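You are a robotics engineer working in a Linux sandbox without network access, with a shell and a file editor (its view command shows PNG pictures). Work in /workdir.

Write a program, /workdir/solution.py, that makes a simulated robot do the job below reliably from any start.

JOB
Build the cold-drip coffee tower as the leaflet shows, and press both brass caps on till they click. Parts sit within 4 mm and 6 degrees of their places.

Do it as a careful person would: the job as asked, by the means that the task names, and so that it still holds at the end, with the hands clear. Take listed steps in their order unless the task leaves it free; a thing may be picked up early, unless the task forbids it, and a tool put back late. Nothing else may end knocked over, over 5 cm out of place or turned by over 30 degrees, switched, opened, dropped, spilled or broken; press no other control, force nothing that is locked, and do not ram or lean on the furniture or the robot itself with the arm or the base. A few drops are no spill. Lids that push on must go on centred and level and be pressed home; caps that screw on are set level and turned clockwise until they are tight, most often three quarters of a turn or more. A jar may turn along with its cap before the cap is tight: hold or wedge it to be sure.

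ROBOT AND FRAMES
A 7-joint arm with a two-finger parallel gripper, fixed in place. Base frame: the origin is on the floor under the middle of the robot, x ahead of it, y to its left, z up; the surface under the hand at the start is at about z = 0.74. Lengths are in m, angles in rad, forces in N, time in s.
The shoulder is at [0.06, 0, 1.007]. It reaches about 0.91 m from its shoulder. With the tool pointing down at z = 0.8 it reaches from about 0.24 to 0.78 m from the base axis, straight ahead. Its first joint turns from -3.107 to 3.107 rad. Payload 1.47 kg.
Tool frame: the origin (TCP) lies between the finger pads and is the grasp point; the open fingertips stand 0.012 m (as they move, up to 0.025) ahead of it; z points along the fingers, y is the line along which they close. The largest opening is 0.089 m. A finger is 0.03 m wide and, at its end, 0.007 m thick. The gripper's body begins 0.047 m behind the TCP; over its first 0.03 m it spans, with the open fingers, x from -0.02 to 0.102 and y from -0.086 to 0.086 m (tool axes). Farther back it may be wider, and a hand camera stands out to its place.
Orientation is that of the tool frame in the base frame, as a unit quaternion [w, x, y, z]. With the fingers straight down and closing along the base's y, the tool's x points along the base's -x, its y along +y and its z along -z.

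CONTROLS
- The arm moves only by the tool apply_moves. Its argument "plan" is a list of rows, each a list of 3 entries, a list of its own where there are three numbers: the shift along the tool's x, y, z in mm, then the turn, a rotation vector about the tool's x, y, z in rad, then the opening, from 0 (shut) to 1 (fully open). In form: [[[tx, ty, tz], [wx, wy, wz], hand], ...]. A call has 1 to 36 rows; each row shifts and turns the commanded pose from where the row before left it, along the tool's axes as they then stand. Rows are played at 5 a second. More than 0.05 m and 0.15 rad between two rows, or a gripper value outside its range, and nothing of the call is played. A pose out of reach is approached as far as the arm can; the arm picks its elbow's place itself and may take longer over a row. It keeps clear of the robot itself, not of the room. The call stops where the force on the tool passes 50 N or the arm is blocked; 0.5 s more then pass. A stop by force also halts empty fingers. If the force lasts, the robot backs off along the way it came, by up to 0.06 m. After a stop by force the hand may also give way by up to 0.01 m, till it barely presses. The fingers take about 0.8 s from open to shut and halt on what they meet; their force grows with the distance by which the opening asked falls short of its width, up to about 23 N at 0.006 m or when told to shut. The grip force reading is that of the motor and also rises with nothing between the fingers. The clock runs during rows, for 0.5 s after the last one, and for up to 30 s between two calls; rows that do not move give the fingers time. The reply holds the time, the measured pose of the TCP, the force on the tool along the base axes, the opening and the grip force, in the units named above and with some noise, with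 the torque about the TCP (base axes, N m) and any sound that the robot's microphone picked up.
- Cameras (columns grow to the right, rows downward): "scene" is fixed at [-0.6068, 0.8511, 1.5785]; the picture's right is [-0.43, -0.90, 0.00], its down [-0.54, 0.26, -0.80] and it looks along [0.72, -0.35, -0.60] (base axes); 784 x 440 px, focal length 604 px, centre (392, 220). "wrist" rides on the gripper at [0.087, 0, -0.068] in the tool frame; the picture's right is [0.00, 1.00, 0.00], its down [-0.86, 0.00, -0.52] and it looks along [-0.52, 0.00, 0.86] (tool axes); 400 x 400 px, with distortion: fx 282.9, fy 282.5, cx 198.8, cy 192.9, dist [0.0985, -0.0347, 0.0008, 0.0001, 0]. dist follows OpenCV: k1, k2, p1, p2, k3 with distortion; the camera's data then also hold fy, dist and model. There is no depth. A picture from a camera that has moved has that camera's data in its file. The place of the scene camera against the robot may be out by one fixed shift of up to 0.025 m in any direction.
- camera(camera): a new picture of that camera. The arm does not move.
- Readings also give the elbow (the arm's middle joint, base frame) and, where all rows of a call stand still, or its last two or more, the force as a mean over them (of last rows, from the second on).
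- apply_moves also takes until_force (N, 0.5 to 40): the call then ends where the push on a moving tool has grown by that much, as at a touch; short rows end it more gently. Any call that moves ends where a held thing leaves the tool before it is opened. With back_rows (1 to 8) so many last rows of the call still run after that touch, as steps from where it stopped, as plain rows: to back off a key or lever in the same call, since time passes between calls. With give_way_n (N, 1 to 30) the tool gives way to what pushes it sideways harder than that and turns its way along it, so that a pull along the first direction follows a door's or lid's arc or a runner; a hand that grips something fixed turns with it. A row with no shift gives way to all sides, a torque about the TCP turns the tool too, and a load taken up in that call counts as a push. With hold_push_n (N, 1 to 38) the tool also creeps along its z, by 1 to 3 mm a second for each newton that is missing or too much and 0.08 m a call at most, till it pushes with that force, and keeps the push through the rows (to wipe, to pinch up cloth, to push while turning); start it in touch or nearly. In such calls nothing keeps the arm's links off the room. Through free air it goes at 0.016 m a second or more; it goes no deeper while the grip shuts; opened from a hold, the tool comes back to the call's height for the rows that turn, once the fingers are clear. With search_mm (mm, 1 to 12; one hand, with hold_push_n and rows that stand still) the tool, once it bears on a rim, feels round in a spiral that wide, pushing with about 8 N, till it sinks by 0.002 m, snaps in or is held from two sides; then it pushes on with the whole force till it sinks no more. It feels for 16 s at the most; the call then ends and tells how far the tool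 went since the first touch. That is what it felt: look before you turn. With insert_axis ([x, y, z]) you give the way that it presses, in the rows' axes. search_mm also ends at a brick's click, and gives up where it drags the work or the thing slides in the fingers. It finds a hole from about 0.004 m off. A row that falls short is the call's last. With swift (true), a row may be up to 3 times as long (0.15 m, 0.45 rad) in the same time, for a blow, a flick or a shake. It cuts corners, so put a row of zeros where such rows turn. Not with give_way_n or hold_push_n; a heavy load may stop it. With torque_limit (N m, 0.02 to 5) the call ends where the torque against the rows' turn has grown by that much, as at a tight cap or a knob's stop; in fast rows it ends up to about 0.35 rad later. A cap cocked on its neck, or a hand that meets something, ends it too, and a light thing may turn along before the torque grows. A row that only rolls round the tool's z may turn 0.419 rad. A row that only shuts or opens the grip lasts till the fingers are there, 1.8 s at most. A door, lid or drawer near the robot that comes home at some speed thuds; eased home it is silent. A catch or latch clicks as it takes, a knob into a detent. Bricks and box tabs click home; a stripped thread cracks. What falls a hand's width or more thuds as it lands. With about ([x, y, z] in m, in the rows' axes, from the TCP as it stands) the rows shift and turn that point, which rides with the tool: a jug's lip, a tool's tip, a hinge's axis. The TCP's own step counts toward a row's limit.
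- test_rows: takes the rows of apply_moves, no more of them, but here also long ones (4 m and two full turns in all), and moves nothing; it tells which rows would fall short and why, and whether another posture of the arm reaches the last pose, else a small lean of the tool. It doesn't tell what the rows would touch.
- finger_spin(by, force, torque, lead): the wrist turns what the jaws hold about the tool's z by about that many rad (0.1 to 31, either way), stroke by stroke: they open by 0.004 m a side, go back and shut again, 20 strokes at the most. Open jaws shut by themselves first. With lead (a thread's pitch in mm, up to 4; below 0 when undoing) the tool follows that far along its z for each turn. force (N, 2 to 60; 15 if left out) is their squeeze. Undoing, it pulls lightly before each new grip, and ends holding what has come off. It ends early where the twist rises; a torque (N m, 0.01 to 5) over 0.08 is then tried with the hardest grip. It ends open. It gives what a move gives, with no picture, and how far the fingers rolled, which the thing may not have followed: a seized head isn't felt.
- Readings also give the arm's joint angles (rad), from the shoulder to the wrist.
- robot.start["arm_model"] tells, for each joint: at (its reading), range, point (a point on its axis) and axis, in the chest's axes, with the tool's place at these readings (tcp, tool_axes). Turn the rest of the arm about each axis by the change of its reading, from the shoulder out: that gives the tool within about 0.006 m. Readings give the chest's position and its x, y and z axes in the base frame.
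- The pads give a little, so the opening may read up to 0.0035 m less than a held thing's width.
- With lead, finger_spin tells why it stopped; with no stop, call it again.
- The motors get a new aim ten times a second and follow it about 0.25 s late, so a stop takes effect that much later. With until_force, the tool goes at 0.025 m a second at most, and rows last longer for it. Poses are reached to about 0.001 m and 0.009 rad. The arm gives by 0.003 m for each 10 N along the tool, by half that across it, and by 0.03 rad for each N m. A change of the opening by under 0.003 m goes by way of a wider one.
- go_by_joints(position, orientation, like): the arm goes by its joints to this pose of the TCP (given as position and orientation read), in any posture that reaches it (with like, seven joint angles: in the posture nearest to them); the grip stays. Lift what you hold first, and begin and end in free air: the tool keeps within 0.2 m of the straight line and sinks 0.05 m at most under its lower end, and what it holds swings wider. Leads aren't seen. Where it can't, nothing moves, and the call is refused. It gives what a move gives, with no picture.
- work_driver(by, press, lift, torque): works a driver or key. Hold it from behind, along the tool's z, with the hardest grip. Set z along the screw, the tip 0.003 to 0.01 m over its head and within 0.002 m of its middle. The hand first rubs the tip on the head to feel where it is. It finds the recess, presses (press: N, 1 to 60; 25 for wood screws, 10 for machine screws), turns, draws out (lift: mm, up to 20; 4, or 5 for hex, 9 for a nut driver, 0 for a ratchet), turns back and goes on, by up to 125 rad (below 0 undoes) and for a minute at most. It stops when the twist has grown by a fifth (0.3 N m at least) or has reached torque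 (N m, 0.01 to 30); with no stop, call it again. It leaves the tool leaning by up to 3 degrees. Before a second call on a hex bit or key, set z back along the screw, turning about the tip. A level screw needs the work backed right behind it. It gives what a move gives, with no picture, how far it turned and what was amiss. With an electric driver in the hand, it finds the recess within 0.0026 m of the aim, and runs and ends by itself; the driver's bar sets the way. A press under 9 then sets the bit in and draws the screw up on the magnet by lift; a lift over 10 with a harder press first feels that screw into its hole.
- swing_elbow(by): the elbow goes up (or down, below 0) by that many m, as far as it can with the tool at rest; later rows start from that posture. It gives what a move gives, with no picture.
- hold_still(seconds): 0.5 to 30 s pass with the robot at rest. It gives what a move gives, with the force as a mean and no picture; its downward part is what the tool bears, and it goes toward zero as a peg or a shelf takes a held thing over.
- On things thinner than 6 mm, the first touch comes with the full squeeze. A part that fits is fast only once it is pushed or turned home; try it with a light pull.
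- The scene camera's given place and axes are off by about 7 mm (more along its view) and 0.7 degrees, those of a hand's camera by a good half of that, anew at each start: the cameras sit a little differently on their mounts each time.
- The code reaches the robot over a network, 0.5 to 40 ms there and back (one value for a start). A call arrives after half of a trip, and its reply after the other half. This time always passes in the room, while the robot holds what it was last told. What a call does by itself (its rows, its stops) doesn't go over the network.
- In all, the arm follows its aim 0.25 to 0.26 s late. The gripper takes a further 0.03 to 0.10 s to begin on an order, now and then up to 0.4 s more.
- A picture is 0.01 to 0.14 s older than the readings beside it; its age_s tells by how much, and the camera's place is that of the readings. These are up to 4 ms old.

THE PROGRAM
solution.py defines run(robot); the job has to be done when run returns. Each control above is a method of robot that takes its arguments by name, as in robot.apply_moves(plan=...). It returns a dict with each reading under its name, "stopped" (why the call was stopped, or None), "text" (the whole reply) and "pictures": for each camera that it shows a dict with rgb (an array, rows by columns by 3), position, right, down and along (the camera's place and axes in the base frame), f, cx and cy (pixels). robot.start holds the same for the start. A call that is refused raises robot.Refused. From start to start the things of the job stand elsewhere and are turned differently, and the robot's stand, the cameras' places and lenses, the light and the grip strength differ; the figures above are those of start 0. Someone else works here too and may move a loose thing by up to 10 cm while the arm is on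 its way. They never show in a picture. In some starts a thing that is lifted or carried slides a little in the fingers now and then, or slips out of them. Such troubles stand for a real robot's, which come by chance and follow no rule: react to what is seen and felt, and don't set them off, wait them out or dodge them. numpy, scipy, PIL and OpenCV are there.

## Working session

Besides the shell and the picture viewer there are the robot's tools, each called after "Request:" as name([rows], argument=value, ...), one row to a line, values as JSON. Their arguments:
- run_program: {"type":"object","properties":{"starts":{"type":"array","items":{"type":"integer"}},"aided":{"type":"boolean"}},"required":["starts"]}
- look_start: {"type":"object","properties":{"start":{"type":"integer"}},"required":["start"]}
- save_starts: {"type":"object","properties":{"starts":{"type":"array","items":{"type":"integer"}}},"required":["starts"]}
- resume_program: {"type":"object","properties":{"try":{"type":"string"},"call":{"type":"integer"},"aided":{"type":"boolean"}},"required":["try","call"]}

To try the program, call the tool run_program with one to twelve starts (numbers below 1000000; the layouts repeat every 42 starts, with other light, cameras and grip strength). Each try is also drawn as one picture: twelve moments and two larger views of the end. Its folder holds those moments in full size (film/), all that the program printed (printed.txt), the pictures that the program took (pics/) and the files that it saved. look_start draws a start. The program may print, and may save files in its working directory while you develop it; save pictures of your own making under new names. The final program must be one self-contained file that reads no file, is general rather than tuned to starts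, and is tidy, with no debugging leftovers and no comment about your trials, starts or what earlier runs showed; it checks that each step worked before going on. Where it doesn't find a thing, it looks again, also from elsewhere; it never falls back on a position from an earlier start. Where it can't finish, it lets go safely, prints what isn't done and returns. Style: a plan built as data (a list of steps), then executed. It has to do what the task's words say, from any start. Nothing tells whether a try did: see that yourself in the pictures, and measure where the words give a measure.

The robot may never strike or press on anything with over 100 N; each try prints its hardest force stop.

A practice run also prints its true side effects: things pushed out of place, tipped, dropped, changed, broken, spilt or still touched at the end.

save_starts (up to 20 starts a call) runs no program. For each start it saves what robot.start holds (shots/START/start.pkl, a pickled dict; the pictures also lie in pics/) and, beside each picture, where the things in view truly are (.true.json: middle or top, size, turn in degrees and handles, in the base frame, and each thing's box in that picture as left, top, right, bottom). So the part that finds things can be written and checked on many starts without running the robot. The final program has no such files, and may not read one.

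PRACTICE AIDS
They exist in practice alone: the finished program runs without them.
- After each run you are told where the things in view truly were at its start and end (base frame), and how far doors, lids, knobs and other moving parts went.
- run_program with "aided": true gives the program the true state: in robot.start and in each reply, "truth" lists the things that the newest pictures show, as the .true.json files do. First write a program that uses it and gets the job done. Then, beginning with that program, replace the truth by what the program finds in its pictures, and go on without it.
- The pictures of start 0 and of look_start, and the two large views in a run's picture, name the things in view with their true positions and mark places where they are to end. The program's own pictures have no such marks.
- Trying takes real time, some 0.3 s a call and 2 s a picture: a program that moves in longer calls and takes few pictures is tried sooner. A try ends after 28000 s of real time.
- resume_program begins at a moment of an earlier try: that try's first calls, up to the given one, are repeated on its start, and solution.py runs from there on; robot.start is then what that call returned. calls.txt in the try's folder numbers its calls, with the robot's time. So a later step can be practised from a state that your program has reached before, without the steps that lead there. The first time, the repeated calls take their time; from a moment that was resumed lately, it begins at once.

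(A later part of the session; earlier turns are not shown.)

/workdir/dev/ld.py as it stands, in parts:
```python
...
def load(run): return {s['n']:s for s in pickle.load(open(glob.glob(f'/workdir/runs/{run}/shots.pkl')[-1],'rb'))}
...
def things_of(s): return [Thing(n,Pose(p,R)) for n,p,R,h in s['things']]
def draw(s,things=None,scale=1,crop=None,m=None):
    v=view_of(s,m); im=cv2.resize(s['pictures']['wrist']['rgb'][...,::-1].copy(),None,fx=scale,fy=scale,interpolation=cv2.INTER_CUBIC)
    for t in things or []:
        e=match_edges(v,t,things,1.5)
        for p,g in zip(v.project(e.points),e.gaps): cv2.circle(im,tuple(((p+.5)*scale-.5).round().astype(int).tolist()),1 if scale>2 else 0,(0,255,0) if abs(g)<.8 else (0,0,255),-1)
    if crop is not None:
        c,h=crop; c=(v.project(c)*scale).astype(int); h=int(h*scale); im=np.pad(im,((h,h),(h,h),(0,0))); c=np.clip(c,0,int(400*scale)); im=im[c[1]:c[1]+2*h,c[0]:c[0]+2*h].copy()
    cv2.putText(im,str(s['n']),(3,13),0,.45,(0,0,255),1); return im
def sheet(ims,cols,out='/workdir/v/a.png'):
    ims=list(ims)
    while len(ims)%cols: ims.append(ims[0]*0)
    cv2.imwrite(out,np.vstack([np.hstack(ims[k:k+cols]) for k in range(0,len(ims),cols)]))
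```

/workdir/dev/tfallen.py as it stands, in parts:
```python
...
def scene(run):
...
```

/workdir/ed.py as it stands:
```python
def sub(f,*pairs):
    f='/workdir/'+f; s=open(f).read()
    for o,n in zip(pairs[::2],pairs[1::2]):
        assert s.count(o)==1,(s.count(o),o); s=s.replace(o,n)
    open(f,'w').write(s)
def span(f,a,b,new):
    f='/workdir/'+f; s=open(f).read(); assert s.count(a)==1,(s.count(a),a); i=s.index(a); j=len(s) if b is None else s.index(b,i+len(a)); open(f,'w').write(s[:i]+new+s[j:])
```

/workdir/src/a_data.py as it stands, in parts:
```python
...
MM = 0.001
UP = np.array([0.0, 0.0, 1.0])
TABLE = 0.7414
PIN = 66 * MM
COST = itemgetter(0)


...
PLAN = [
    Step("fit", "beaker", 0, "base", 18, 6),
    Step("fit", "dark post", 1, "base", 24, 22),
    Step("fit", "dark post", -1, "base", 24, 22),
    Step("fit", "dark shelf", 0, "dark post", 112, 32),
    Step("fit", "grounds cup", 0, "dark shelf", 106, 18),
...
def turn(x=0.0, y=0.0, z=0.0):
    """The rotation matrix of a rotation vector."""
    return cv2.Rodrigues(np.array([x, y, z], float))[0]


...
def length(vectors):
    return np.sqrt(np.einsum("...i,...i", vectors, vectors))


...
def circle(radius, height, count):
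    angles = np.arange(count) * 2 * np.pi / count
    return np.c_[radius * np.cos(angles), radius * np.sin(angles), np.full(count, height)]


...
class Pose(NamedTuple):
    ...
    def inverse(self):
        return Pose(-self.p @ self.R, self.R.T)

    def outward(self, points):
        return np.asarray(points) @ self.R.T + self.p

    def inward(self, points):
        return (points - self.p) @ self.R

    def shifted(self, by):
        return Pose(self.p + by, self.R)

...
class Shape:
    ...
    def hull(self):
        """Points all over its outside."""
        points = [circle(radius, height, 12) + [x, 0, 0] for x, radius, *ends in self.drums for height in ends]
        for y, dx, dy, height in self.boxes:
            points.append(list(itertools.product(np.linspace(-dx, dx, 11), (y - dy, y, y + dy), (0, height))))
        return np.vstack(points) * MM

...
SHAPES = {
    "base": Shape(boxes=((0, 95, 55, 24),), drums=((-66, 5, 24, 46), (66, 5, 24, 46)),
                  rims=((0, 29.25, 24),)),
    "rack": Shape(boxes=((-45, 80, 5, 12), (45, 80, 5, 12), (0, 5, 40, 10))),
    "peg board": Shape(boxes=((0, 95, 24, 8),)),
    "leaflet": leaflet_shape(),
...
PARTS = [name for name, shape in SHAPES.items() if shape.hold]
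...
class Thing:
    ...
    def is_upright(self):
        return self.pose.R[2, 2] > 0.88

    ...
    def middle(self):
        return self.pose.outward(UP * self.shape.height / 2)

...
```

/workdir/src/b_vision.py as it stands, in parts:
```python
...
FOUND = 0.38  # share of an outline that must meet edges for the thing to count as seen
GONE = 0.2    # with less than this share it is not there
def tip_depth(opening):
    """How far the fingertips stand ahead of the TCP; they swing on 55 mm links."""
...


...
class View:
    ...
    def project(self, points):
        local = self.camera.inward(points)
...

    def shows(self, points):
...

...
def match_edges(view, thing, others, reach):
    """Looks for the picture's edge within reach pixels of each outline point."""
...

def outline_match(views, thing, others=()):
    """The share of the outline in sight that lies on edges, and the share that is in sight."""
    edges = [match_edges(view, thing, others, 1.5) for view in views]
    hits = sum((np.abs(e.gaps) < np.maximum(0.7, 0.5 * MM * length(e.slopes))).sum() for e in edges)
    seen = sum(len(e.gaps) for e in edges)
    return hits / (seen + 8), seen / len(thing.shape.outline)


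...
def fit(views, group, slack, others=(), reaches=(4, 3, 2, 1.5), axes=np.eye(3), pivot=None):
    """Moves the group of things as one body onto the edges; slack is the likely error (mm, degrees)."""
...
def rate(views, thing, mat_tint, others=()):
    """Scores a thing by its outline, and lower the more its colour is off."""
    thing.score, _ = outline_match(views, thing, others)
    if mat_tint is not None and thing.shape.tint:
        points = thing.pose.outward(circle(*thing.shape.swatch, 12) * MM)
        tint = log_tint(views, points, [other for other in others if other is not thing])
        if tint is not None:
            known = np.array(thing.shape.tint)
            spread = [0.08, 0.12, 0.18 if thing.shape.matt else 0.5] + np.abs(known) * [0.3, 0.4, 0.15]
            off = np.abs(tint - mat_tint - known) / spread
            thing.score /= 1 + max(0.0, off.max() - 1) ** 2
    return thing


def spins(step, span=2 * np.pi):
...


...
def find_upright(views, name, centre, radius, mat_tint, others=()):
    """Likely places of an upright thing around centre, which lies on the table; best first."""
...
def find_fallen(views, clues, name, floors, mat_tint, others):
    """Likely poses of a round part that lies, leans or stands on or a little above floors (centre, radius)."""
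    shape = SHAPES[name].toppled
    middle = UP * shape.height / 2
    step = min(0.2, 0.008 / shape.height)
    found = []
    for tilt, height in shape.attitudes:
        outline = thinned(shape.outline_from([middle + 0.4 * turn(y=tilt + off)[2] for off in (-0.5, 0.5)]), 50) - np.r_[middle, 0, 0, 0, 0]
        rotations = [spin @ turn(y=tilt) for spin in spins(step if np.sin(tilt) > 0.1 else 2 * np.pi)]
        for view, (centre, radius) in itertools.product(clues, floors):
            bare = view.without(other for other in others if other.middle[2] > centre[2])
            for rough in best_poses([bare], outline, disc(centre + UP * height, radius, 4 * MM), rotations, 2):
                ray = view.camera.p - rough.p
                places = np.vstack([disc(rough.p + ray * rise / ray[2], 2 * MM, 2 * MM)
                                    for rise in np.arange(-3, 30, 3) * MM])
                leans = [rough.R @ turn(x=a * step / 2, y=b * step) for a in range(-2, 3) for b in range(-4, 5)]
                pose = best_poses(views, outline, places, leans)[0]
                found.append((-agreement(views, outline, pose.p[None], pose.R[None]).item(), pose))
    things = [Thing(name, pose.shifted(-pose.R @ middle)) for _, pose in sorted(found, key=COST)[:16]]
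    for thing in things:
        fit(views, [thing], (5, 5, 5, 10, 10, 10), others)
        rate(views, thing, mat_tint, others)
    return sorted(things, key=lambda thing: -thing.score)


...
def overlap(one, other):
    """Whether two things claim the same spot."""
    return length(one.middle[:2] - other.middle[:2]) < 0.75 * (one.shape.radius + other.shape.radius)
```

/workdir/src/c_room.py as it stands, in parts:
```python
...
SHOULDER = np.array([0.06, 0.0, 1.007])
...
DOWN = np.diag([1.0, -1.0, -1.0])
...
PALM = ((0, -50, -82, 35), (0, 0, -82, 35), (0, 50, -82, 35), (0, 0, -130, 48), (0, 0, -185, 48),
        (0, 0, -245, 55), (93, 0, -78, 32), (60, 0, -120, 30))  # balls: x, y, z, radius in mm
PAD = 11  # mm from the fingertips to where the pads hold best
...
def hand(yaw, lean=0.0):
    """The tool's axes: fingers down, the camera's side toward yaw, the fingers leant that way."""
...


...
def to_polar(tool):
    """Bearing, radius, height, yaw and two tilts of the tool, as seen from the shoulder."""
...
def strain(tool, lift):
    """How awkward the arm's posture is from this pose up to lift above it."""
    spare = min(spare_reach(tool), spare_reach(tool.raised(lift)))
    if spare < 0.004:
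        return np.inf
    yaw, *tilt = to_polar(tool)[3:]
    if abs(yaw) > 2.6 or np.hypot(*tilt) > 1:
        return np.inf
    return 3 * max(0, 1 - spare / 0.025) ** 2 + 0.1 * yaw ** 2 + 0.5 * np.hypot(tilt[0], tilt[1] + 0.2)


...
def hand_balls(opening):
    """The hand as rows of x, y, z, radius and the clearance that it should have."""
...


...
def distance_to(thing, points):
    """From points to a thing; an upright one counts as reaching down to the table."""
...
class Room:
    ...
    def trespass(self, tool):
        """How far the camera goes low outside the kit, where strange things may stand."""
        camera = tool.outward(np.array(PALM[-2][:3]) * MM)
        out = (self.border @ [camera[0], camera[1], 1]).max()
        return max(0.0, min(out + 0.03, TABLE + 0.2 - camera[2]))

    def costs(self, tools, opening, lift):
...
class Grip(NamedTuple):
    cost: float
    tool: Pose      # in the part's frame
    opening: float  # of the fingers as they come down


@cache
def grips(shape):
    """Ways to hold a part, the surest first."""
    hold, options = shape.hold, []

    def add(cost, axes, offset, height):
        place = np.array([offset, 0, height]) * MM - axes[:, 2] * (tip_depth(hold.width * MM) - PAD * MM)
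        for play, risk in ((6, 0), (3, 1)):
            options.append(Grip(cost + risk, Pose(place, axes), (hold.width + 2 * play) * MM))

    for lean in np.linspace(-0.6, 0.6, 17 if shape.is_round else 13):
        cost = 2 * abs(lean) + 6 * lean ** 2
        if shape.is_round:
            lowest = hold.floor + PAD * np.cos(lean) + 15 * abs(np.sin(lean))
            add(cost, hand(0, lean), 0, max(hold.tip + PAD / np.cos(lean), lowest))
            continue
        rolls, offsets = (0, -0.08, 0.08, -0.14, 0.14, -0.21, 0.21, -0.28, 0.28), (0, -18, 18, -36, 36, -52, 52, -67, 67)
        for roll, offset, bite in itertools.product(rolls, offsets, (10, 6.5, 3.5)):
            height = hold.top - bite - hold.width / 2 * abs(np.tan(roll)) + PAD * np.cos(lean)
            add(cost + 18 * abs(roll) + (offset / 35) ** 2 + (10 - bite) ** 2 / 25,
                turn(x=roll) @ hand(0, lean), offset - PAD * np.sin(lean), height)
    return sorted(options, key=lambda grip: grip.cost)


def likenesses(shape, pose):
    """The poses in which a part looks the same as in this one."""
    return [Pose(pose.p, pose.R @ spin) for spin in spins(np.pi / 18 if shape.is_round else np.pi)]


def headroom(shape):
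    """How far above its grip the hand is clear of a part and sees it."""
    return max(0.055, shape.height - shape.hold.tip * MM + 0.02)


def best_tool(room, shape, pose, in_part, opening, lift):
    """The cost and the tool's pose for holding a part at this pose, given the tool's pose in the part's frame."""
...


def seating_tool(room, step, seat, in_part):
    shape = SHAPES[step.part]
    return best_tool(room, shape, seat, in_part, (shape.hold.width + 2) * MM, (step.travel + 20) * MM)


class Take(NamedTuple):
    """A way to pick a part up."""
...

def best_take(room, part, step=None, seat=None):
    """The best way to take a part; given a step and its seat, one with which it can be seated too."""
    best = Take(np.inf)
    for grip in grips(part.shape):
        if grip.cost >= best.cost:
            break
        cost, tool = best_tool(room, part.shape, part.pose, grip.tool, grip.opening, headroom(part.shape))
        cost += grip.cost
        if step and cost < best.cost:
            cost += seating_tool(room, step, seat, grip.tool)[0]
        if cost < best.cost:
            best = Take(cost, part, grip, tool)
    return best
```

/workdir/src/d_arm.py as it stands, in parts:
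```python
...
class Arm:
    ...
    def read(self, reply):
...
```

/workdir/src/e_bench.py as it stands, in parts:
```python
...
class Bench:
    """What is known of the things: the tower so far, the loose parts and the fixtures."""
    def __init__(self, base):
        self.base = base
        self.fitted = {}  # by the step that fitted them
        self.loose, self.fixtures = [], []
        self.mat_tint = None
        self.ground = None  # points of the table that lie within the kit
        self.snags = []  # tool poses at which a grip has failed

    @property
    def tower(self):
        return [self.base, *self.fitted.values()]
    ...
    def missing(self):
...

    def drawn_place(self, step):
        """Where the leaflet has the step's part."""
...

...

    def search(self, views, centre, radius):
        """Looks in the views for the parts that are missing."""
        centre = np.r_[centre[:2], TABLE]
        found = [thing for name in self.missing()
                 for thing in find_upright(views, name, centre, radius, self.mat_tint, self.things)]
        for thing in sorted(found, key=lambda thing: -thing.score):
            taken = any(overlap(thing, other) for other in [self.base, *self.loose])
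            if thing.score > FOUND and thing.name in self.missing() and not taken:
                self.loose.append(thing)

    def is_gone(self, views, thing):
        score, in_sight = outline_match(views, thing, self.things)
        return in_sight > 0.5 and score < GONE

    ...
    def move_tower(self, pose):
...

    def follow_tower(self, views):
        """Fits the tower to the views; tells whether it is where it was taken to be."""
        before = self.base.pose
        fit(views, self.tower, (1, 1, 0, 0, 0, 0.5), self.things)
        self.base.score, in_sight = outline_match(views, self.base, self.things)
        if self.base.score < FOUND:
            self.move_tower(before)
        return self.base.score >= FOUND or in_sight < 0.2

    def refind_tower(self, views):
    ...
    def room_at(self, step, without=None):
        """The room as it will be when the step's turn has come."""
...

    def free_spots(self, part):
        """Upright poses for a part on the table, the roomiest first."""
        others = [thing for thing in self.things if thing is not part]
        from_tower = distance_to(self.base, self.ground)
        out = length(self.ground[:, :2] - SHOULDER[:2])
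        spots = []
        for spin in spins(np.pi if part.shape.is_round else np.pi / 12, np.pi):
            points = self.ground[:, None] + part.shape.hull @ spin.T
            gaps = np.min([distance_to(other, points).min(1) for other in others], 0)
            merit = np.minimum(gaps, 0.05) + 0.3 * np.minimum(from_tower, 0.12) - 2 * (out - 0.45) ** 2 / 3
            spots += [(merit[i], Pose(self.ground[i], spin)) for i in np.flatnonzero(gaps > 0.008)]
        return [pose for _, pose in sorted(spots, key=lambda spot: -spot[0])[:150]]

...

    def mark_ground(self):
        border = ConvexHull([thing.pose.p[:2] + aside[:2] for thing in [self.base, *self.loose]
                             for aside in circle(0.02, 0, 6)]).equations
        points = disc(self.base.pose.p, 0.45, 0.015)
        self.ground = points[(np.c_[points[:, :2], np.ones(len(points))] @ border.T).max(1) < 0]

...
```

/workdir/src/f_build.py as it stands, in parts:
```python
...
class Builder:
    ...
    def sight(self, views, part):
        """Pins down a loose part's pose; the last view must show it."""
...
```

```bash
cd /workdir && cp -r src src_v015 && python - <<'E'
from ed import *
sub('src/c_room.py',
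'''    yaw, *tilt = to_polar(tool)[3:]
    if abs(yaw) > 2.6 or np.hypot(*tilt) > 1:
        return np.inf
    return 3 * max(0, 1 - spare / 0.025) ** 2 + 0.1 * yaw ** 2 + 0.5 * np.hypot(tilt[0], tilt[1] + 0.2)
''','''    yaw, aside, inward = to_polar(tool)[3:]
    tilt = np.hypot(aside, inward + 0.2)
    if abs(yaw) > 2.6 or tilt > 1.5 or inward < -0.8:
        return np.inf
    return 3 * max(0, 1 - spare / 0.025) ** 2 + 0.1 * yaw ** 2 + 0.5 * tilt + 3 * max(0, tilt - 0.8) ** 2
''',
'''        """How far the camera goes low outside the kit, where strange things may stand."""
        camera = tool.outward(np.array(PALM[-2][:3]) * MM)
        out = (self.border @ [camera[0], camera[1], 1]).max()
        return max(0.0, min(out + 0.03, TABLE + 0.2 - camera[2]))
''','''        """How far the camera or the wrist goes low outside the kit, where strange things may stand."""
        points = tool.outward(np.array(PALM[3:-1])[:, :3] * MM)
        out = (points[:, :2] @ self.border[:, :2].T + self.border[:, 2]).max(1)
        return max(0.0, np.minimum(out + 0.03, TABLE + 0.2 - points[:, 2]).max())
''',
'''    tool: Pose      # in the part's frame
    opening: float  # of the fingers as they come down
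''','''    tool: Pose    # in the part's frame
    width: float  # of the part between the pads
    play: float   # between each pad and the part as the fingers come down

    @property
    def opening(self):
        return self.width + 2 * self.play
''')
span('src/c_room.py','@cache\ndef grips(shape):','def likenesses','''def grips_at(cost, axes, offset, height, width):
    """A roomy and a tight grip with the pads at this offset and height in the part's frame, in mm."""
    place = np.array([offset, 0, height]) * MM - axes[:, 2] * (tip_depth(width * MM) - PAD * MM)
    return [Grip(cost + risk, Pose(place, axes), width * MM, play * MM) for play, risk in ((6, 0), (3, 1))]


@cache
def grips(shape):
    """Ways to hold an upright part, the surest first."""
    hold, options = shape.hold, []
    for lean in np.linspace(-0.6, 0.6, 17 if shape.is_round else 13):
        cost = 2 * abs(lean) + 6 * lean ** 2
        if shape.is_round:
            lowest = hold.floor + PAD * np.cos(lean) + 15 * abs(np.sin(lean))
            options += grips_at(cost, hand(0, lean), 0, max(hold.tip + PAD / np.cos(lean), lowest), hold.width)
            continue
        rolls = 0, -0.08, 0.08, -0.14, 0.14, -0.21, 0.21, -0.28, 0.28
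        offsets = 0, -18, 18, -36, 36, -52, 52, -67, 67
        for roll, offset, bite in itertools.product(rolls, offsets, (10, 6.5, 3.5)):
            height = hold.top - bite - hold.width / 2 * abs(np.tan(roll)) + PAD * np.cos(lean)
            options += grips_at(cost + 18 * abs(roll) + (offset / 35) ** 2 + (10 - bite) ** 2 / 25,
                                turn(x=roll) @ hand(0, lean), offset - PAD * np.sin(lean), height, hold.width)
    return sorted(options, key=COST)


@cache
def cross_grips(shape):
    """Ways to hold a toppled round part: across its widest drum, from any side."""
    _, radius, low, high = shape.drums[0]
    options = []
    for lean, along, shallow in itertools.product(np.radians(np.arange(-180, 180, 5)), (0, -0.15, 0.15, -0.3, 0.3), (0, 6)):
        sunk = PAD * abs(np.sin(lean)) + 15 * abs(np.cos(lean))  # how far the fingers reach past the axis
        offset = -np.sign(lean) * max(shallow, sunk + 2 - radius)
        options += grips_at(4 * along ** 2 + shallow / 6, hand(0, lean), offset,
                            low + (0.5 + along) * (high - low), 2 * radius)
    return [grip for grip in options if grip.tool.inward(shape.hull)[:, 2].min() > -0.036]


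def lean_of(tool):
    return np.arctan2(tool.R[2, 0], -tool.R[2, 2])


def stance(shape, grip, tilt):
    """The tool's pose over a spot for setting a part down at a tilt; the part may tip the last bit by itself."""
    swing = -np.sign(lean_of(grip.tool)) * tilt
    if shape.is_round:
        foot = length(shape.hull[shape.hull[:, 2] == 0]).max()
        give = 0.3 if tilt else np.arctan(2 * foot / shape.height) / 2
        lean = lean_of(grip.tool) + swing
        swing += np.clip(np.clip(lean, -0.4, 0.6) - lean, -give, give)
    part = Pose(np.zeros(3), turn(*swing * grip.tool.R[:, 1]))
    tool = part @ grip.tool
    lowest = min(part.outward(shape.hull)[:, 2].min(), tool.outward(hand_balls(grip.opening)[:, :3])[:, 2].min() - 2 * MM)
    return tool.shifted(-np.r_[part.outward(UP * shape.height / 2)[:2], lowest])


''')
sub('src/c_room.py',
'''spins(np.pi / 18 if shape.is_round else np.pi)]''','''spins(np.pi / 18 if shape.is_round and abs(pose.R[2, 2]) > 0.88 else np.pi)]''',
'''def seating_tool(room, step, seat, in_part):
    shape = SHAPES[step.part]
    return best_tool(room, shape, seat, in_part, (shape.hold.width + 2) * MM, (step.travel + 20) * MM)
''','''def seating_tool(room, step, seat, grip):
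    return best_tool(room, SHAPES[step.part], seat, grip.tool, grip.width + 2 * MM, (step.travel + 20) * MM)
''',
'seating_tool(room, step, seat, grip.tool)[0]','seating_tool(room, step, seat, grip)[0]')
span('src/c_room.py','def likenesses','def headroom','''def likenesses(shape, pose):
    """The poses in which a part looks the same; for a round one on its side, those whose y is level."""
    axis = pose.R[:, 2]
    on_side = shape.is_round and abs(axis[2]) < UPRIGHT
    axes = turn(z=np.arctan2(axis[1], axis[0])) @ turn(y=pose.tilt) if on_side else pose.R
    return [Pose(pose.p, axes @ spin) for spin in spins(np.pi / 18 if shape.is_round and not on_side else np.pi)]


''')
span('src/c_room.py','def best_take',None,'''def take_with(room, part, grip):
    cost, tool = best_tool(room, part.shape, part.pose, grip.tool, grip.opening, headroom(part.shape))
    return Take(cost + grip.cost, part, grip, tool)


def best_take(room, part, step=None, seat=None):
    """The best way to take an upright part; given a step and its seat, one with which it can be seated too."""
    best = Take(np.inf)
    for grip in grips(part.shape):
        if grip.cost >= best.cost:
            break
        take = take_with(room, part, grip)
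        if step and take.cost < best.cost:
            take = take._replace(cost=take.cost + seating_tool(room, step, seat, grip)[0])
        best = min(best, take, key=COST)
    return best


''')
sub('src/a_data.py','PIN = 66 * MM\n','PIN = 66 * MM\nUPRIGHT = 0.88  # cosine of the largest tilt at which a part still counts as upright\n','self.pose.R[2, 2] > 0.88','self.pose.R[2, 2] > UPRIGHT')
span('src/e_bench.py','    def free_spots','    def mark_ground','''    def free_spots(self, part, footprint):
        """Places on the table for a part, the roomiest first."""
        others = [thing for thing in self.things if thing is not part]
        from_tower = distance_to(self.base, self.ground)
        out = length(self.ground[:, :2] - SHOULDER[:2])
        spots = []
        for spin in spins(np.pi if part.shape.is_round else np.pi / 12, np.pi):
            points = self.ground[:, None] + footprint @ spin.T
            gaps = np.min([distance_to(other, points).min(1) for other in others], 0)
            merit = np.minimum(gaps, 0.05) + 0.3 * np.minimum(from_tower, 0.12) - 2 * (out - 0.45) ** 2 / 3
            spots += [(-merit[i], Pose(self.ground[i], spin)) for i in np.flatnonzero(gaps > 0.008)]
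        return [pose for _, pose in sorted(spots, key=COST)[:150]]

    def parking(self, part, grip, tilt=0.0):
        """The cost and the tool's pose for setting a part down where it is easy to take when its turn comes."""
        step = next(step for step in PLAN if step.part == part.name)
        room, later, shape = self.room(part), self.room_at(step, part), SHAPES[part.name]
        in_spot, plain = stance(shape, grip, tilt), grips(shape)[0]
        footprint = circle(np.hypot(shape.radius, shape.height / 2), 0, 24) if tilt else shape.hull
        best = np.inf, None
        for rank, spot in enumerate(self.free_spots(part, footprint)):
            cost, tool = best_tool(room, shape, spot, in_spot, grip.width + 8 * MM, headroom(shape))
            if cost < best[0]:
                cost += 0.02 * rank + best_tool(later, shape, spot, plain.tool, plain.opening, 0.05)[0]
            best = min(best, (cost, tool), key=COST)
            if best[0] < 0.02 * rank + 0.6:
                break
        return best

    def turning(self, part, tilt):
        """The best way to take a toppled part so that it can be set down at this tilt."""
        room, takes = self.room(part), {}
        for grip in cross_grips(part.shape):
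            lean = round(lean_of(stance(part.shape, grip, tilt)), 1)
            if -0.9 < lean < 1.55:
                takes[lean] = min(takes.get(lean, Take(np.inf)), take_with(room, part, grip), key=COST)
        best = Take(np.inf)
        for take in sorted(takes.values(), key=COST):
            if take.cost + 0.6 < best.cost:
                best = min(best, take._replace(cost=take.cost + self.parking(part, take.grip, tilt)[0]), key=COST)
        return best

''')
E
cat > dev/mkfallen.py <<'E'
__name__='x'; exec(open('/workdir/dev/tfallen.py').read())
out=[]
for run in sys.argv[2:]:
    A,V,old,known,F,mat=scene(run)
    for x in F:
        c=np.array(x['centre']); near=sorted([v for v in V if v.shows(c+circle(.04,0,8)).mean()>.9],key=lambda v:length(v.camera.p-c))[:4]
        if not near: continue
        C=find_fallen(near,near,x['name'],[(np.r_[c[:2],TABLE],.02),(np.r_[c[:2],TABLE+.024],.02)],mat,known)
        t=min(C,key=lambda t:length(t.middle-c)/MM+abs(np.degrees(t.pose.tilt)-x['tilt'])/3-10*t.score)
        print(run,x['name'],x['tilt'],round(t.score,2),(t.middle-c)*1000,np.degrees(t.pose.tilt),flush=True); out.append((run,t.name,t.pose.p,t.pose.R))
pickle.dump(out,open(f'/workdir/dev/fallen_{sys.argv[1]}.pkl','wb'))
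E
export OMP_NUM_THREADS=1 OPENBLAS_NUM_THREADS=1
(python dev/mkfallen.py a 014_start1 014_start2 013_start8 013_start9 > /tmp/a.txt 2>&1 &  python dev/mkfallen.py b 014_start3 014_start11 013_start14 > /tmp/b.txt 2>&1; wait); cat /tmp/a.txt /tmp/b.txt
cat > dev/tright.py <<'E'
exec(open('/workdir/dev/ld.py').read())
for run,name,p,R in pickle.load(open(f'/workdir/dev/fallen_{sys.argv[1]}.pkl','rb')):
    th=things_of([s for s in load(run).values() if s['step']][0]); b=Bench(th[0]); b.loose=[t for t in th if t.name in PARTS]; b.fixtures=[t for t in th[1:] if t.name not in PARTS]; b.mark_ground()
    for st in PLAN:
        if st.action!='fit': continue
        t=[t for t in b.loose if t.name==st.part][0]
        if st.part==name: t.pose=Pose(p,R); break
        b.loose.remove(t); t.pose=b.drawn_place(st); b.fitted[st]=t
    t0=time.time(); o=f'{run} {name} r={length(t.middle[:2]-SHOULDER[:2]):.2f} z={(t.middle[2]-TABLE)*1000:.0f} tilt {np.degrees(t.pose.tilt):.0f}:'
    for tilt in (0,np.pi/2):
        k=b.turning(t,tilt)
        if k.part: c,tool=b.parking(t,k.grip,tilt); o+=f' | {k.cost:.1f} (park {c:.1f}) lean {lean_of(k.tool):.2f}->{lean_of(tool):.2f} yaw {to_polar(k.tool)[3]:.1f}->{to_polar(tool)[3]:.1f} r {to_polar(tool)[1]:.2f} play {k.grip.play*1000:.0f}'
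        else: o+=' | none'
    print(o,round(time.time()-t0),flush=True)
E
(python dev/tright.py a > /tmp/a.txt 2>&1 &  python dev/tright.py b > /tmp/b.txt 2>&1; wait); cat /tmp/a.txt /tmp/b.txt
```

```text
014_start1 beaker 90 0.8 [-0.69 -0.23  0.12] 89.69770120460896
014_start1 dripper 57 0.18 [ 0.17 -0.25  0.16] 57.28125201238967
014_start1 water flask 90 0.66 [-0.17  0.2   0.49] 87.51704030633836
014_start2 dark post 84 0.73 [0.12 0.13 0.42] 83.74373370844398
014_start2 dripper 66 0.67 [0.2  0.15 0.52] 67.6907083355525
014_start2 water flask 90 0.73 [ 0.37 -0.31 -0.14] 89.9666712194841
013_start8 pale post 90 0.79 [ 0.48  0.94 -1.74] 90.85417630460616
013_start9 beaker 90 0.79 [-0.36  0.63  0.24] 89.19065380486562
014_start3 dark post 90 0.58 [ 1.25 -0.36 -1.37] 93.79060477469912
014_start3 pale post 96 0.49 [-1.88 -0.58 -3.86] 91.22798465728722
014_start3 pale post 90 0.5 [ 0.17  0.18 -0.15] 90.75206785574252
014_start3 water flask 45 0.76 [ 0.29 -0.05  0.69] 46.40197524403952
014_start11 beaker 90 0.74 [-0.9   0.11  0.56] 89.57573318685418
014_start11 pale post 95 0.56 [-0.85  0.31  0.77] 94.23350807448041
014_start11 dark post 97 0.76 [-0.73 -0.21 -0.7 ] 96.67486007462959
014_start11 dripper 66 0.27 [ 0.88 -0.56 -2.87] 23.489195329601483
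013_start14 dripper 66 0.67 [ 0.36  0.29 -0.4 ] 68.60700680923412
014_start1 beaker r=0.45 z=29 tilt 90: | 1.4 (park 1.1) lean -0.17->1.08 yaw -0.9->0.9 r 0.36 play 6 | 0.3 (park 0.2) lean 0.09->0.09 yaw -0.9->0.0 r 0.45 play 6 6
014_start1 dripper r=0.53 z=20 tilt 57: | 1.0 (park 0.5) lean 0.22->0.92 yaw -1.2->0.5 r 0.43 play 6 | 0.9 (park 0.4) lean 0.22->-0.35 yaw -1.2->0.0 r 0.45 play 6 3
014_start1 water flask r=0.69 z=28 tilt 88: | none | 6.9 (park 0.2) lean 0.13->0.09 yaw 0.4->0.1 r 0.42 play 6 2
014_start2 dark post r=0.52 z=26 tilt 84: | 1.7 (park 0.7) lean 0.59->-0.78 yaw -1.7->0.4 r 0.45 play 6 | 1.3 (park 0.3) lean 0.59->0.60 yaw -1.7->0.3 r 0.39 play 6 3
014_start2 dripper r=0.42 z=19 tilt 68: | none | 3.7 (park 0.3) lean 1.09->0.60 yaw 1.1->-0.0 r 0.44 play 6 3
014_start2 water flask r=0.35 z=28 tilt 90: | 3.3 (park 0.5) lean 0.70->-0.67 yaw 2.0->-0.2 r 0.43 play 6 | 0.8 (park 0.3) lean -0.18->-0.17 yaw 1.9->-0.0 r 0.40 play 6 5
013_start8 pale post r=0.68 z=10 tilt 91: | 3.4 (park 2.1) lean -0.28->1.20 yaw -0.9->0.9 r 0.48 play 6 | 0.7 (park 0.2) lean 0.07->0.09 yaw -0.9->0.0 r 0.41 play 6 9
013_start9 beaker r=0.46 z=29 tilt 89: | 8.8 (park 1.4) lean -0.07->1.17 yaw -1.4->0.9 r 0.38 play 6 | 1.0 (park 0.4) lean 0.62->0.60 yaw -1.4->0.7 r 0.36 play 6 6
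014_start3 dark post r=0.57 z=9 tilt 94: | 4.1 (park 1.1) lean -0.42->1.13 yaw 0.6->0.9 r 0.35 play 6 | 0.8 (park 0.6) lean 0.20->0.26 yaw 0.6->1.1 r 0.40 play 6 6
014_start3 pale post r=0.62 z=10 tilt 91: | none | none 2
014_start3 pale post r=0.67 z=11 tilt 91: | none | 7.7 (park 0.2) lean 0.01->0.00 yaw -1.3->0.3 r 0.42 play 6 4
014_start3 water flask r=0.64 z=37 tilt 46: | 2.7 (park 0.3) lean -0.29->0.52 yaw -1.0->0.0 r 0.45 play 6 | 3.2 (park 0.5) lean -0.11->-0.57 yaw -1.0->0.0 r 0.48 play 6 5
014_start11 beaker r=0.46 z=28 tilt 90: | 1.3 (park 0.6) lean 0.52->-0.74 yaw -1.0->0.2 r 0.45 play 6 | 0.7 (park 0.2) lean 0.08->0.09 yaw -1.0->0.1 r 0.41 play 6 3
014_start11 pale post r=0.63 z=29 tilt 94: | none | 0.8 (park 0.2) lean 0.28->0.35 yaw -0.2->0.1 r 0.45 play 6 2
014_start11 dark post r=0.54 z=14 tilt 97: | 4.0 (park 2.2) lean -0.38->1.22 yaw 1.4->-0.9 r 0.31 play 6 | 1.0 (park 0.2) lean 0.55->0.44 yaw -1.8->0.1 r 0.46 play 6 8
014_start11 dripper r=0.52 z=14 tilt 23: | 0.6 (park 0.3) lean -0.04->-0.17 yaw 0.4->0.1 r 0.45 play 6 | 0.9 (park 0.6) lean -0.12->1.01 yaw 0.4->0.8 r 0.43 play 6 15
013_start14 dripper r=0.78 z=16 tilt 69: | none | none 1
```

```bash
cd /workdir && python - <<'E'
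from ed import *
span('src/c_room.py','    for lean, along, shallow in','    return [grip for grip in options if','''    leans, rolls = np.radians(np.arange(-180, 180, 6)), np.radians(np.arange(-30, 31, 10))
    for lean, roll, along, shallow in itertools.product(leans, rolls, (0, -0.27, 0.27), (0, 6)):
        sunk = PAD * abs(np.sin(lean)) + 15 * abs(np.cos(lean))  # how far the fingers reach past the axis
        offset = -np.sign(lean) * min(shallow + max(0, sunk + 2 - radius), sunk - 4)
        spin = Pose(np.zeros(3), turn(z=roll))
        options += [grip._replace(tool=spin @ grip.tool) for grip in grips_at(
            4 * along ** 2 + 4 * abs(roll) + shallow / 6, hand(0, lean), offset, low + (0.5 + along) * (high - low), 2 * radius)]
''')
span('src/e_bench.py','        room, later, shape = self.room(part)','    def turning','''        room, shape = self.room(part), SHAPES[part.name]
        in_spot = stance(shape, grip, tilt)
        later, again, footprint = self.room_at(step, part), grips(shape)[0].tool, shape.hull
        if tilt:
            foot = -(in_spot @ grip.tool.inverse()).R[:, 2]
            later, again = room, Pose(UP * (shape.radius + 0.02), hand(np.arctan2(foot[1], foot[0]), 0.75))
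            footprint = circle(np.hypot(shape.radius, shape.height / 2), 0, 24)
        best = np.inf, None
        for rank, spot in enumerate(self.free_spots(part, footprint)):
            likes = likenesses(shape, spot)
            now = room.costs([like @ in_spot for like in likes], grip.width + 8 * MM, headroom(shape))
            then = later.costs([like @ again for like in likes], grip.width + 12 * MM, 0.05)
            costs = now + (then if tilt else then.min()) + 0.02 * rank
            best = min(best, (costs.min(), likes[costs.argmin()] @ in_spot), key=COST)
            if best[0] < 0.02 * rank + 0.6:
                break
        return best

''')
sub('src/e_bench.py','''            if -0.9 < lean < 1.55:
                takes[lean] = min(takes.get(lean, Take(np.inf)), take_with(room, part, grip), key=COST)
''','''            if -0.9 < lean < 1.55 and grip.cost < takes.setdefault(lean, Take(np.inf)).cost:
                takes[lean] = min(takes[lean], take_with(room, part, grip), key=COST)
''')
sub('src/c_room.py','    return [grip for grip in options if grip.tool.inward(shape.hull)[:, 2].min() > -0.036]','    return sorted((grip for grip in options if grip.tool.inward(shape.hull)[:, 2].min() > -0.036), key=COST)')
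sub('dev/tright.py',"        else: o+=' | none'","        else: o+=' | none '+str([(x.name,round(distance_to(x,t.pose.outward(np.linspace(0*UP,UP*t.shape.height))).min()*1000)) for x in b.things if x is not t and distance_to(x,t.middle)<.05])")
E
export OMP_NUM_THREADS=1 OPENBLAS_NUM_THREADS=1
(python dev/tright.py a > /tmp/a.txt 2>&1 &  python dev/tright.py b > /tmp/b.txt 2>&1; wait); cat /tmp/a.txt /tmp/b.txt
```

```text
014_start1 beaker r=0.45 z=29 tilt 90: | 1.6 (park 1.0) lean -0.31->0.95 yaw -0.9->0.9 r 0.35 play 6 | 1.1 (park 1.0) lean 0.11->0.10 yaw -0.9->-1.7 r 0.45 play 6 14
014_start1 dripper r=0.53 z=20 tilt 57: | 1.0 (park 0.6) lean 0.26->0.96 yaw -1.2->0.7 r 0.43 play 6 | 1.0 (park 0.5) lean 0.27->0.60 yaw 1.9->0.0 r 0.42 play 6 6
014_start1 water flask r=0.69 z=28 tilt 88: | none [('leaflet', 16)] | 8.6 (park 1.0) lean 0.15->0.10 yaw 0.4->1.5 r 0.43 play 6 6
014_start2 dark post r=0.52 z=26 tilt 84: | 3.1 (park 1.1) lean 0.62->-0.75 yaw -1.6->0.3 r 0.42 play 6 | 1.7 (park 0.6) lean 0.52->0.60 yaw -1.7->0.5 r 0.38 play 6 7
014_start2 dripper r=0.42 z=19 tilt 68: | 2.1 (park 0.5) lean 0.10->0.96 yaw 0.9->0.7 r 0.43 play 6 | 2.6 (park 1.0) lean 0.60->0.21 yaw 1.0->-1.9 r 0.44 play 6 15
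014_start2 water flask r=0.35 z=28 tilt 90: | 3.3 (park 0.5) lean 0.73->-0.63 yaw 2.0->-0.0 r 0.43 play 6 | 1.0 (park 0.5) lean -0.21->-0.21 yaw 1.9->0.3 r 0.40 play 6 12
013_start8 pale post r=0.68 z=10 tilt 91: | 4.2 (park 3.2) lean -0.22->1.26 yaw -0.9->0.9 r 0.48 play 6 | 1.9 (park 1.0) lean 0.09->0.10 yaw -0.9->1.8 r 0.45 play 6 16
013_start9 beaker r=0.46 z=29 tilt 89: | 2.6 (park 0.5) lean -0.30->0.95 yaw -1.4->-0.6 r 0.43 play 6 | 1.6 (park 0.8) lean -0.43->-0.40 yaw 1.7->-0.9 r 0.38 play 6 14
014_start3 dark post r=0.57 z=9 tilt 94: | 3.9 (park 1.3) lean -0.38->1.17 yaw 0.6->0.9 r 0.35 play 6 | 1.6 (park 1.0) lean 0.04->0.10 yaw 0.6->1.7 r 0.47 play 6 15
014_start3 pale post r=0.62 z=10 tilt 91: | 10.1 (park 2.1) lean -0.23->1.26 yaw 1.7->1.0 r 0.39 play 6 | 5.1 (park 0.4) lean 0.13->0.10 yaw -1.4->0.5 r 0.42 play 6 15
014_start3 pale post r=0.67 z=11 tilt 91: | 8.0 (park 0.8) lean -0.33->1.15 yaw 1.8->0.8 r 0.38 play 6 | 6.3 (park 0.5) lean 0.01->0.00 yaw -1.3->0.5 r 0.42 play 6 13
014_start3 water flask r=0.64 z=37 tilt 46: | 2.8 (park 0.4) lean 0.17->-0.42 yaw 2.0->0.0 r 0.45 play 6 | 2.9 (park 0.5) lean 0.17->0.64 yaw 2.0->0.1 r 0.42 play 6 5
014_start11 beaker r=0.46 z=28 tilt 90: | 1.2 (park 0.6) lean 0.52->-0.74 yaw -1.0->0.2 r 0.45 play 6 | 0.8 (park 0.3) lean 0.10->0.10 yaw -1.0->0.1 r 0.41 play 6 3
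014_start11 pale post r=0.63 z=29 tilt 94: | none [('leaflet', 1)] | 2.4 (park 1.1) lean 0.34->0.42 yaw -0.3->-1.7 r 0.45 play 6 7
014_start11 dark post r=0.54 z=14 tilt 97: | 4.5 (park 1.3) lean -0.43->1.17 yaw 1.3->-1.0 r 0.37 play 6 | 1.6 (park 0.4) lean 0.64->0.52 yaw -1.8->0.1 r 0.44 play 6 10
014_start11 dripper r=0.52 z=14 tilt 23: | 0.7 (park 0.3) lean 0.03->-0.10 yaw 0.4->0.1 r 0.45 play 6 | 1.2 (park 0.7) lean -0.28->0.85 yaw 0.4->0.4 r 0.43 play 6 20
013_start14 dripper r=0.78 z=16 tilt 69: | 5.7 (park 0.7) lean 0.19->1.06 yaw -1.5->-0.8 r 0.40 play 6 | 4.8 (park 0.4) lean 0.13->0.52 yaw 1.7->0.1 r 0.40 play 6 7
```

```bash
cd /workdir && python - <<'E'
from ed import *
sub('src/b_vision.py',
'''def outline_match(views, thing, others=()):
    """The share of the outline in sight that lies on edges, and the share that is in sight."""
    edges = [match_edges(view, thing, others, 1.5) for view in views]
''','''def outline_match(views, group, others=()):
    """The share of the group's outline in sight that lies on edges, and how much is in sight."""
    edges = [match_edges(view, thing, others, 1.5) for view in views for thing in group]
''','seen / len(thing.shape.outline)','seen / len(group[0].shape.outline)',
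'outline_match(views, thing, others)','outline_match(views, [thing], others)',
'''    """Whether two things claim the same spot."""
    return''','''    """Whether one thing claims the other's spot, rather than lying beside it or on it."""
    lowest = other.pose.inward(one.pose.outward(one.shape.hull))[:, 2].min()
    if one.shape.is_round and any(lowest > (height - 8) * MM for *_, height in other.shape.boxes):
        return False
    return''',
'''    things = [Thing(name, pose.shifted(-pose.R @ middle)) for _, pose in sorted(found, key=COST)[:16]]
    for thing in things:
        fit(views, [thing], (5, 5, 5, 10, 10, 10), others)
        rate(views, thing, mat_tint, others)
    return sorted(things, key=lambda thing: -thing.score)
''','''    flip = Pose(UP * sum(shape.drums[0][2:]) * MM, DOWN)
    things = []
    for _, pose in sorted(found, key=COST)[:16]:
        for change in (Pose(-middle, np.eye(3)), flip):
            thing = Thing(name, pose @ change)
            fit(views, [thing], (5, 5, 5, 10, 10, 10), others)
            things.append(rate(views, thing, mat_tint, others))
            pose = thing.pose
    return things
''')
span('src/e_bench.py','    def search(self','    def is_gone','''    def leads(self, views, clues, centre, radius):
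        """Where the missing parts may be around centre, the likeliest first; toppled ones are sought in the clues."""
        centre, found, leads = np.r_[centre[:2], TABLE], [], []
        floors = [(centre, radius)] + [(plate.pose.p + UP * box[3] * MM, 0.1) for plate in self.tower
                                       for box in plate.shape.boxes if distance_to(plate, centre) < radius]
        for name in self.missing():
            found += find_upright(views, name, centre, radius, self.mat_tint, self.things)
            if SHAPES[name].is_round:
                found += find_fallen(views, clues, name, floors, self.mat_tint, self.things)
        for thing in found:
            if thing.pose.R[:, 2] @ self.axes.get(thing.name, UP) < -0.6:
                thing.score *= 0.8
        for thing in sorted(found, key=lambda thing: -thing.score):
            taken = any(overlap(thing, other) for other in self.tower + self.loose + leads)
            if thing.score > GONE and not taken and not self.is_stranger(thing):
                leads.append(thing)
        return leads

    def is_stranger(self, thing):
        """Whether a find is something else that has been there from the start."""
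        at_home = any(first.name == thing.name and overlap(thing, first) for first in self.first_parts)
        return not at_home and outline_match(self.first_views, [thing])[0] > 0.6 * thing.score

    def accept(self, leads):
        for thing in leads:
            if thing.score > FOUND and thing.name in self.missing():
                self.loose.append(thing)

''')
sub('src/e_bench.py',
'''        self.snags = []  # tool poses at which a grip has failed
''','''        self.snags = []  # tool poses at which a grip has failed
        self.first_views, self.first_parts = [], []  # the kit as it was at the start
        self.axes = {}  # which way each kind of part pointed when it was last let go
''','outline_match(views, thing, self.things)','outline_match(views, [thing], self.things)',
'''outline_match(views, self.base, self.things)
        if self.base.score < FOUND:
            self.move_tower(before)
        return self.base.score >= FOUND or in_sight < 0.2
''','''outline_match(views, self.tower, self.things)
        if self.base.score < FOUND:
            self.move_tower(before)
        return self.base.score >= FOUND or in_sight < 0.25
''')
sub('src/b_vision.py','other for other in others if other.middle[2] > centre[2])','other for other in others if other.shape.hold and other.middle[2] > centre[2])')
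E
cat > dev/tleads.py <<'E'
__name__='x'; exec(open('/workdir/dev/tfallen.py').read())
G=[(r,Thing(n,Pose(p,R))) for f in 'ab' for r,n,p,R in pickle.load(open(f'/workdir/dev/fallen_{f}.pkl','rb'))]
ims=[]
for run in sys.argv[2:]:
    A,V,old,known,F,mat=scene(run)
    b=Bench(known[0]); b.loose=[t for t in known if t.name in PARTS]; b.fixtures=[t for t in known[1:] if t.name not in PARTS]; b.mat_tint=mat; b.first_views=old
    for x in F:
        c=np.array(x['centre']); k=min(range(8,len(V),3),key=lambda k:sum(length(v.project(c)-200) for v in V[k:k+3])); W=V[k:k+3]
        b.missing=lambda:[x['name']]
        g=min((t for r,t in G if r==run),key=lambda t:length(t.middle-c)); t0=time.time()
        C=find_fallen(W,W,x['name'],[(np.r_[c[:2],TABLE],.03)],mat,b.things); U=find_upright(W,x['name'],np.r_[c[:2],TABLE],.06,mat,b.things)
        L=b.leads(W,W,c+[.02,.01,0],.15); t=L[0] if L else g
        rev=max([u.score for u in C if u.pose.R[:,2]@g.pose.R[:,2]<-.5]+[0])
        print(run,x['name'],x['tilt'],'sight %.2f/%.1f'%outline_match(W,[g],b.things),f'rev {rev:.2f} upr {U[0].score:.2f} |',' | '.join(f'{t.score:.2f} d{length(t.middle-c)*1000:.0f} t{np.degrees(t.pose.tilt):.0f} dot{t.pose.R[:,2]@g.pose.R[:,2]:.1f}' for t in L[:3]),round(time.time()-t0),flush=True)
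        if t.score<.55 or length(t.middle-c)>.003: ims+=[draw(A[i],[t],2.2,(t.middle,60),V[0].mount) for i in range(k,k+3)]
sheet(ims,3,f'/workdir/v/{sys.argv[1]}.png')
E
export OMP_NUM_THREADS=1 OPENBLAS_NUM_THREADS=1
(python dev/tleads.py a 014_start1 014_start2 013_start8 013_start9 > /tmp/a.txt 2>&1 &  python dev/tleads.py b 014_start3 014_start11 013_start14 > /tmp/b.txt 2>&1; wait); cat /tmp/a.txt /tmp/b.txt
```

```text
014_start1 beaker 90 sight 0.79/2.4 rev 0.78 upr 0.13 | 0.78 d1 t90 dot-1.0 4
014_start1 dripper 57 sight 0.66/2.0 rev 0.37 upr 0.25 | 0.34 d1 t36 dot0.9 5
014_start1 water flask 90 sight 0.73/2.2 rev 0.61 upr 0.15 | 0.46 d246 t78 dot0.7 | 0.43 d134 t64 dot0.3 | 0.35 d106 t85 dot-0.4 6
014_start2 dark post 84 sight 0.56/2.4 rev 0.82 upr 0.13 | 0.82 d32 t100 dot-1.0 | 0.80 d15 t82 dot1.0 | 0.54 d135 t103 dot0.9 5
014_start2 dripper 66 sight 0.71/2.1 rev 0.43 upr 0.24 | 0.66 d0 t69 dot1.0 5
014_start2 water flask 90 sight 0.75/2.2 rev 0.60 upr 0.16 | 0.73 d1 t90 dot1.0 5
013_start8 pale post 90 sight 0.78/2.5 rev 0.57 upr 0.30 | 0.77 d1 t91 dot1.0 | 0.58 d23 t97 dot-1.0 | 0.34 d53 t175 dot-0.1 5
013_start9 beaker 90 sight 0.71/2.4 rev 0.71 upr 0.17 | 0.71 d0 t89 dot1.0 4
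014_start3 dark post 90 sight 0.31/2.6 rev 0.65 upr 0.16 | 0.68 d85 t90 dot0.6 | 0.54 d6 t98 dot1.0 | 0.47 d103 t108 dot0.4 5
014_start3 pale post 96 sight 0.48/2.6 rev 0.45 upr 0.25 | 0.60 d48 t86 dot1.0 | 0.59 d10 t93 dot1.0 | 0.54 d137 t80 dot1.0 4
014_start3 pale post 90 sight 0.49/2.6 rev 0.46 upr 0.24 | 0.60 d8 t86 dot1.0 | 0.58 d51 t93 dot1.0 | 0.54 d143 t80 dot1.0 4
014_start3 water flask 45 sight 0.60/2.1 rev 0.56 upr 0.15 | 0.34 d130 t50 dot0.1 | 0.33 d159 t33 dot0.3 | 0.32 d120 t53 dot-0.1 6
014_start11 beaker 90 sight 0.71/2.5 rev 0.71 upr 0.11 | 0.71 d1 t89 dot1.0 | 0.42 d111 t113 dot0.9 4
014_start11 pale post 95 sight 0.58/2.6 rev 0.50 upr 0.16 | 0.56 d119 t95 dot0.2 | 0.52 d101 t81 dot-0.2 | 0.35 d123 t169 dot0.2 4
014_start11 dark post 97 sight 0.71/2.6 rev 0.59 upr 0.11 | 0.51 d111 t94 dot0.1 | 0.42 d160 t79 dot-0.9 | 0.40 d154 t107 dot0.9 5
014_start11 dripper 66 sight 0.28/2.2 rev 0.33 upr 0.31 | 0.30 d7 t1 dot0.9 4
013_start14 dripper 66 sight 0.68/2.2 rev 0.38 upr 0.22 | 0.69 d1 t69 dot1.0 4
```

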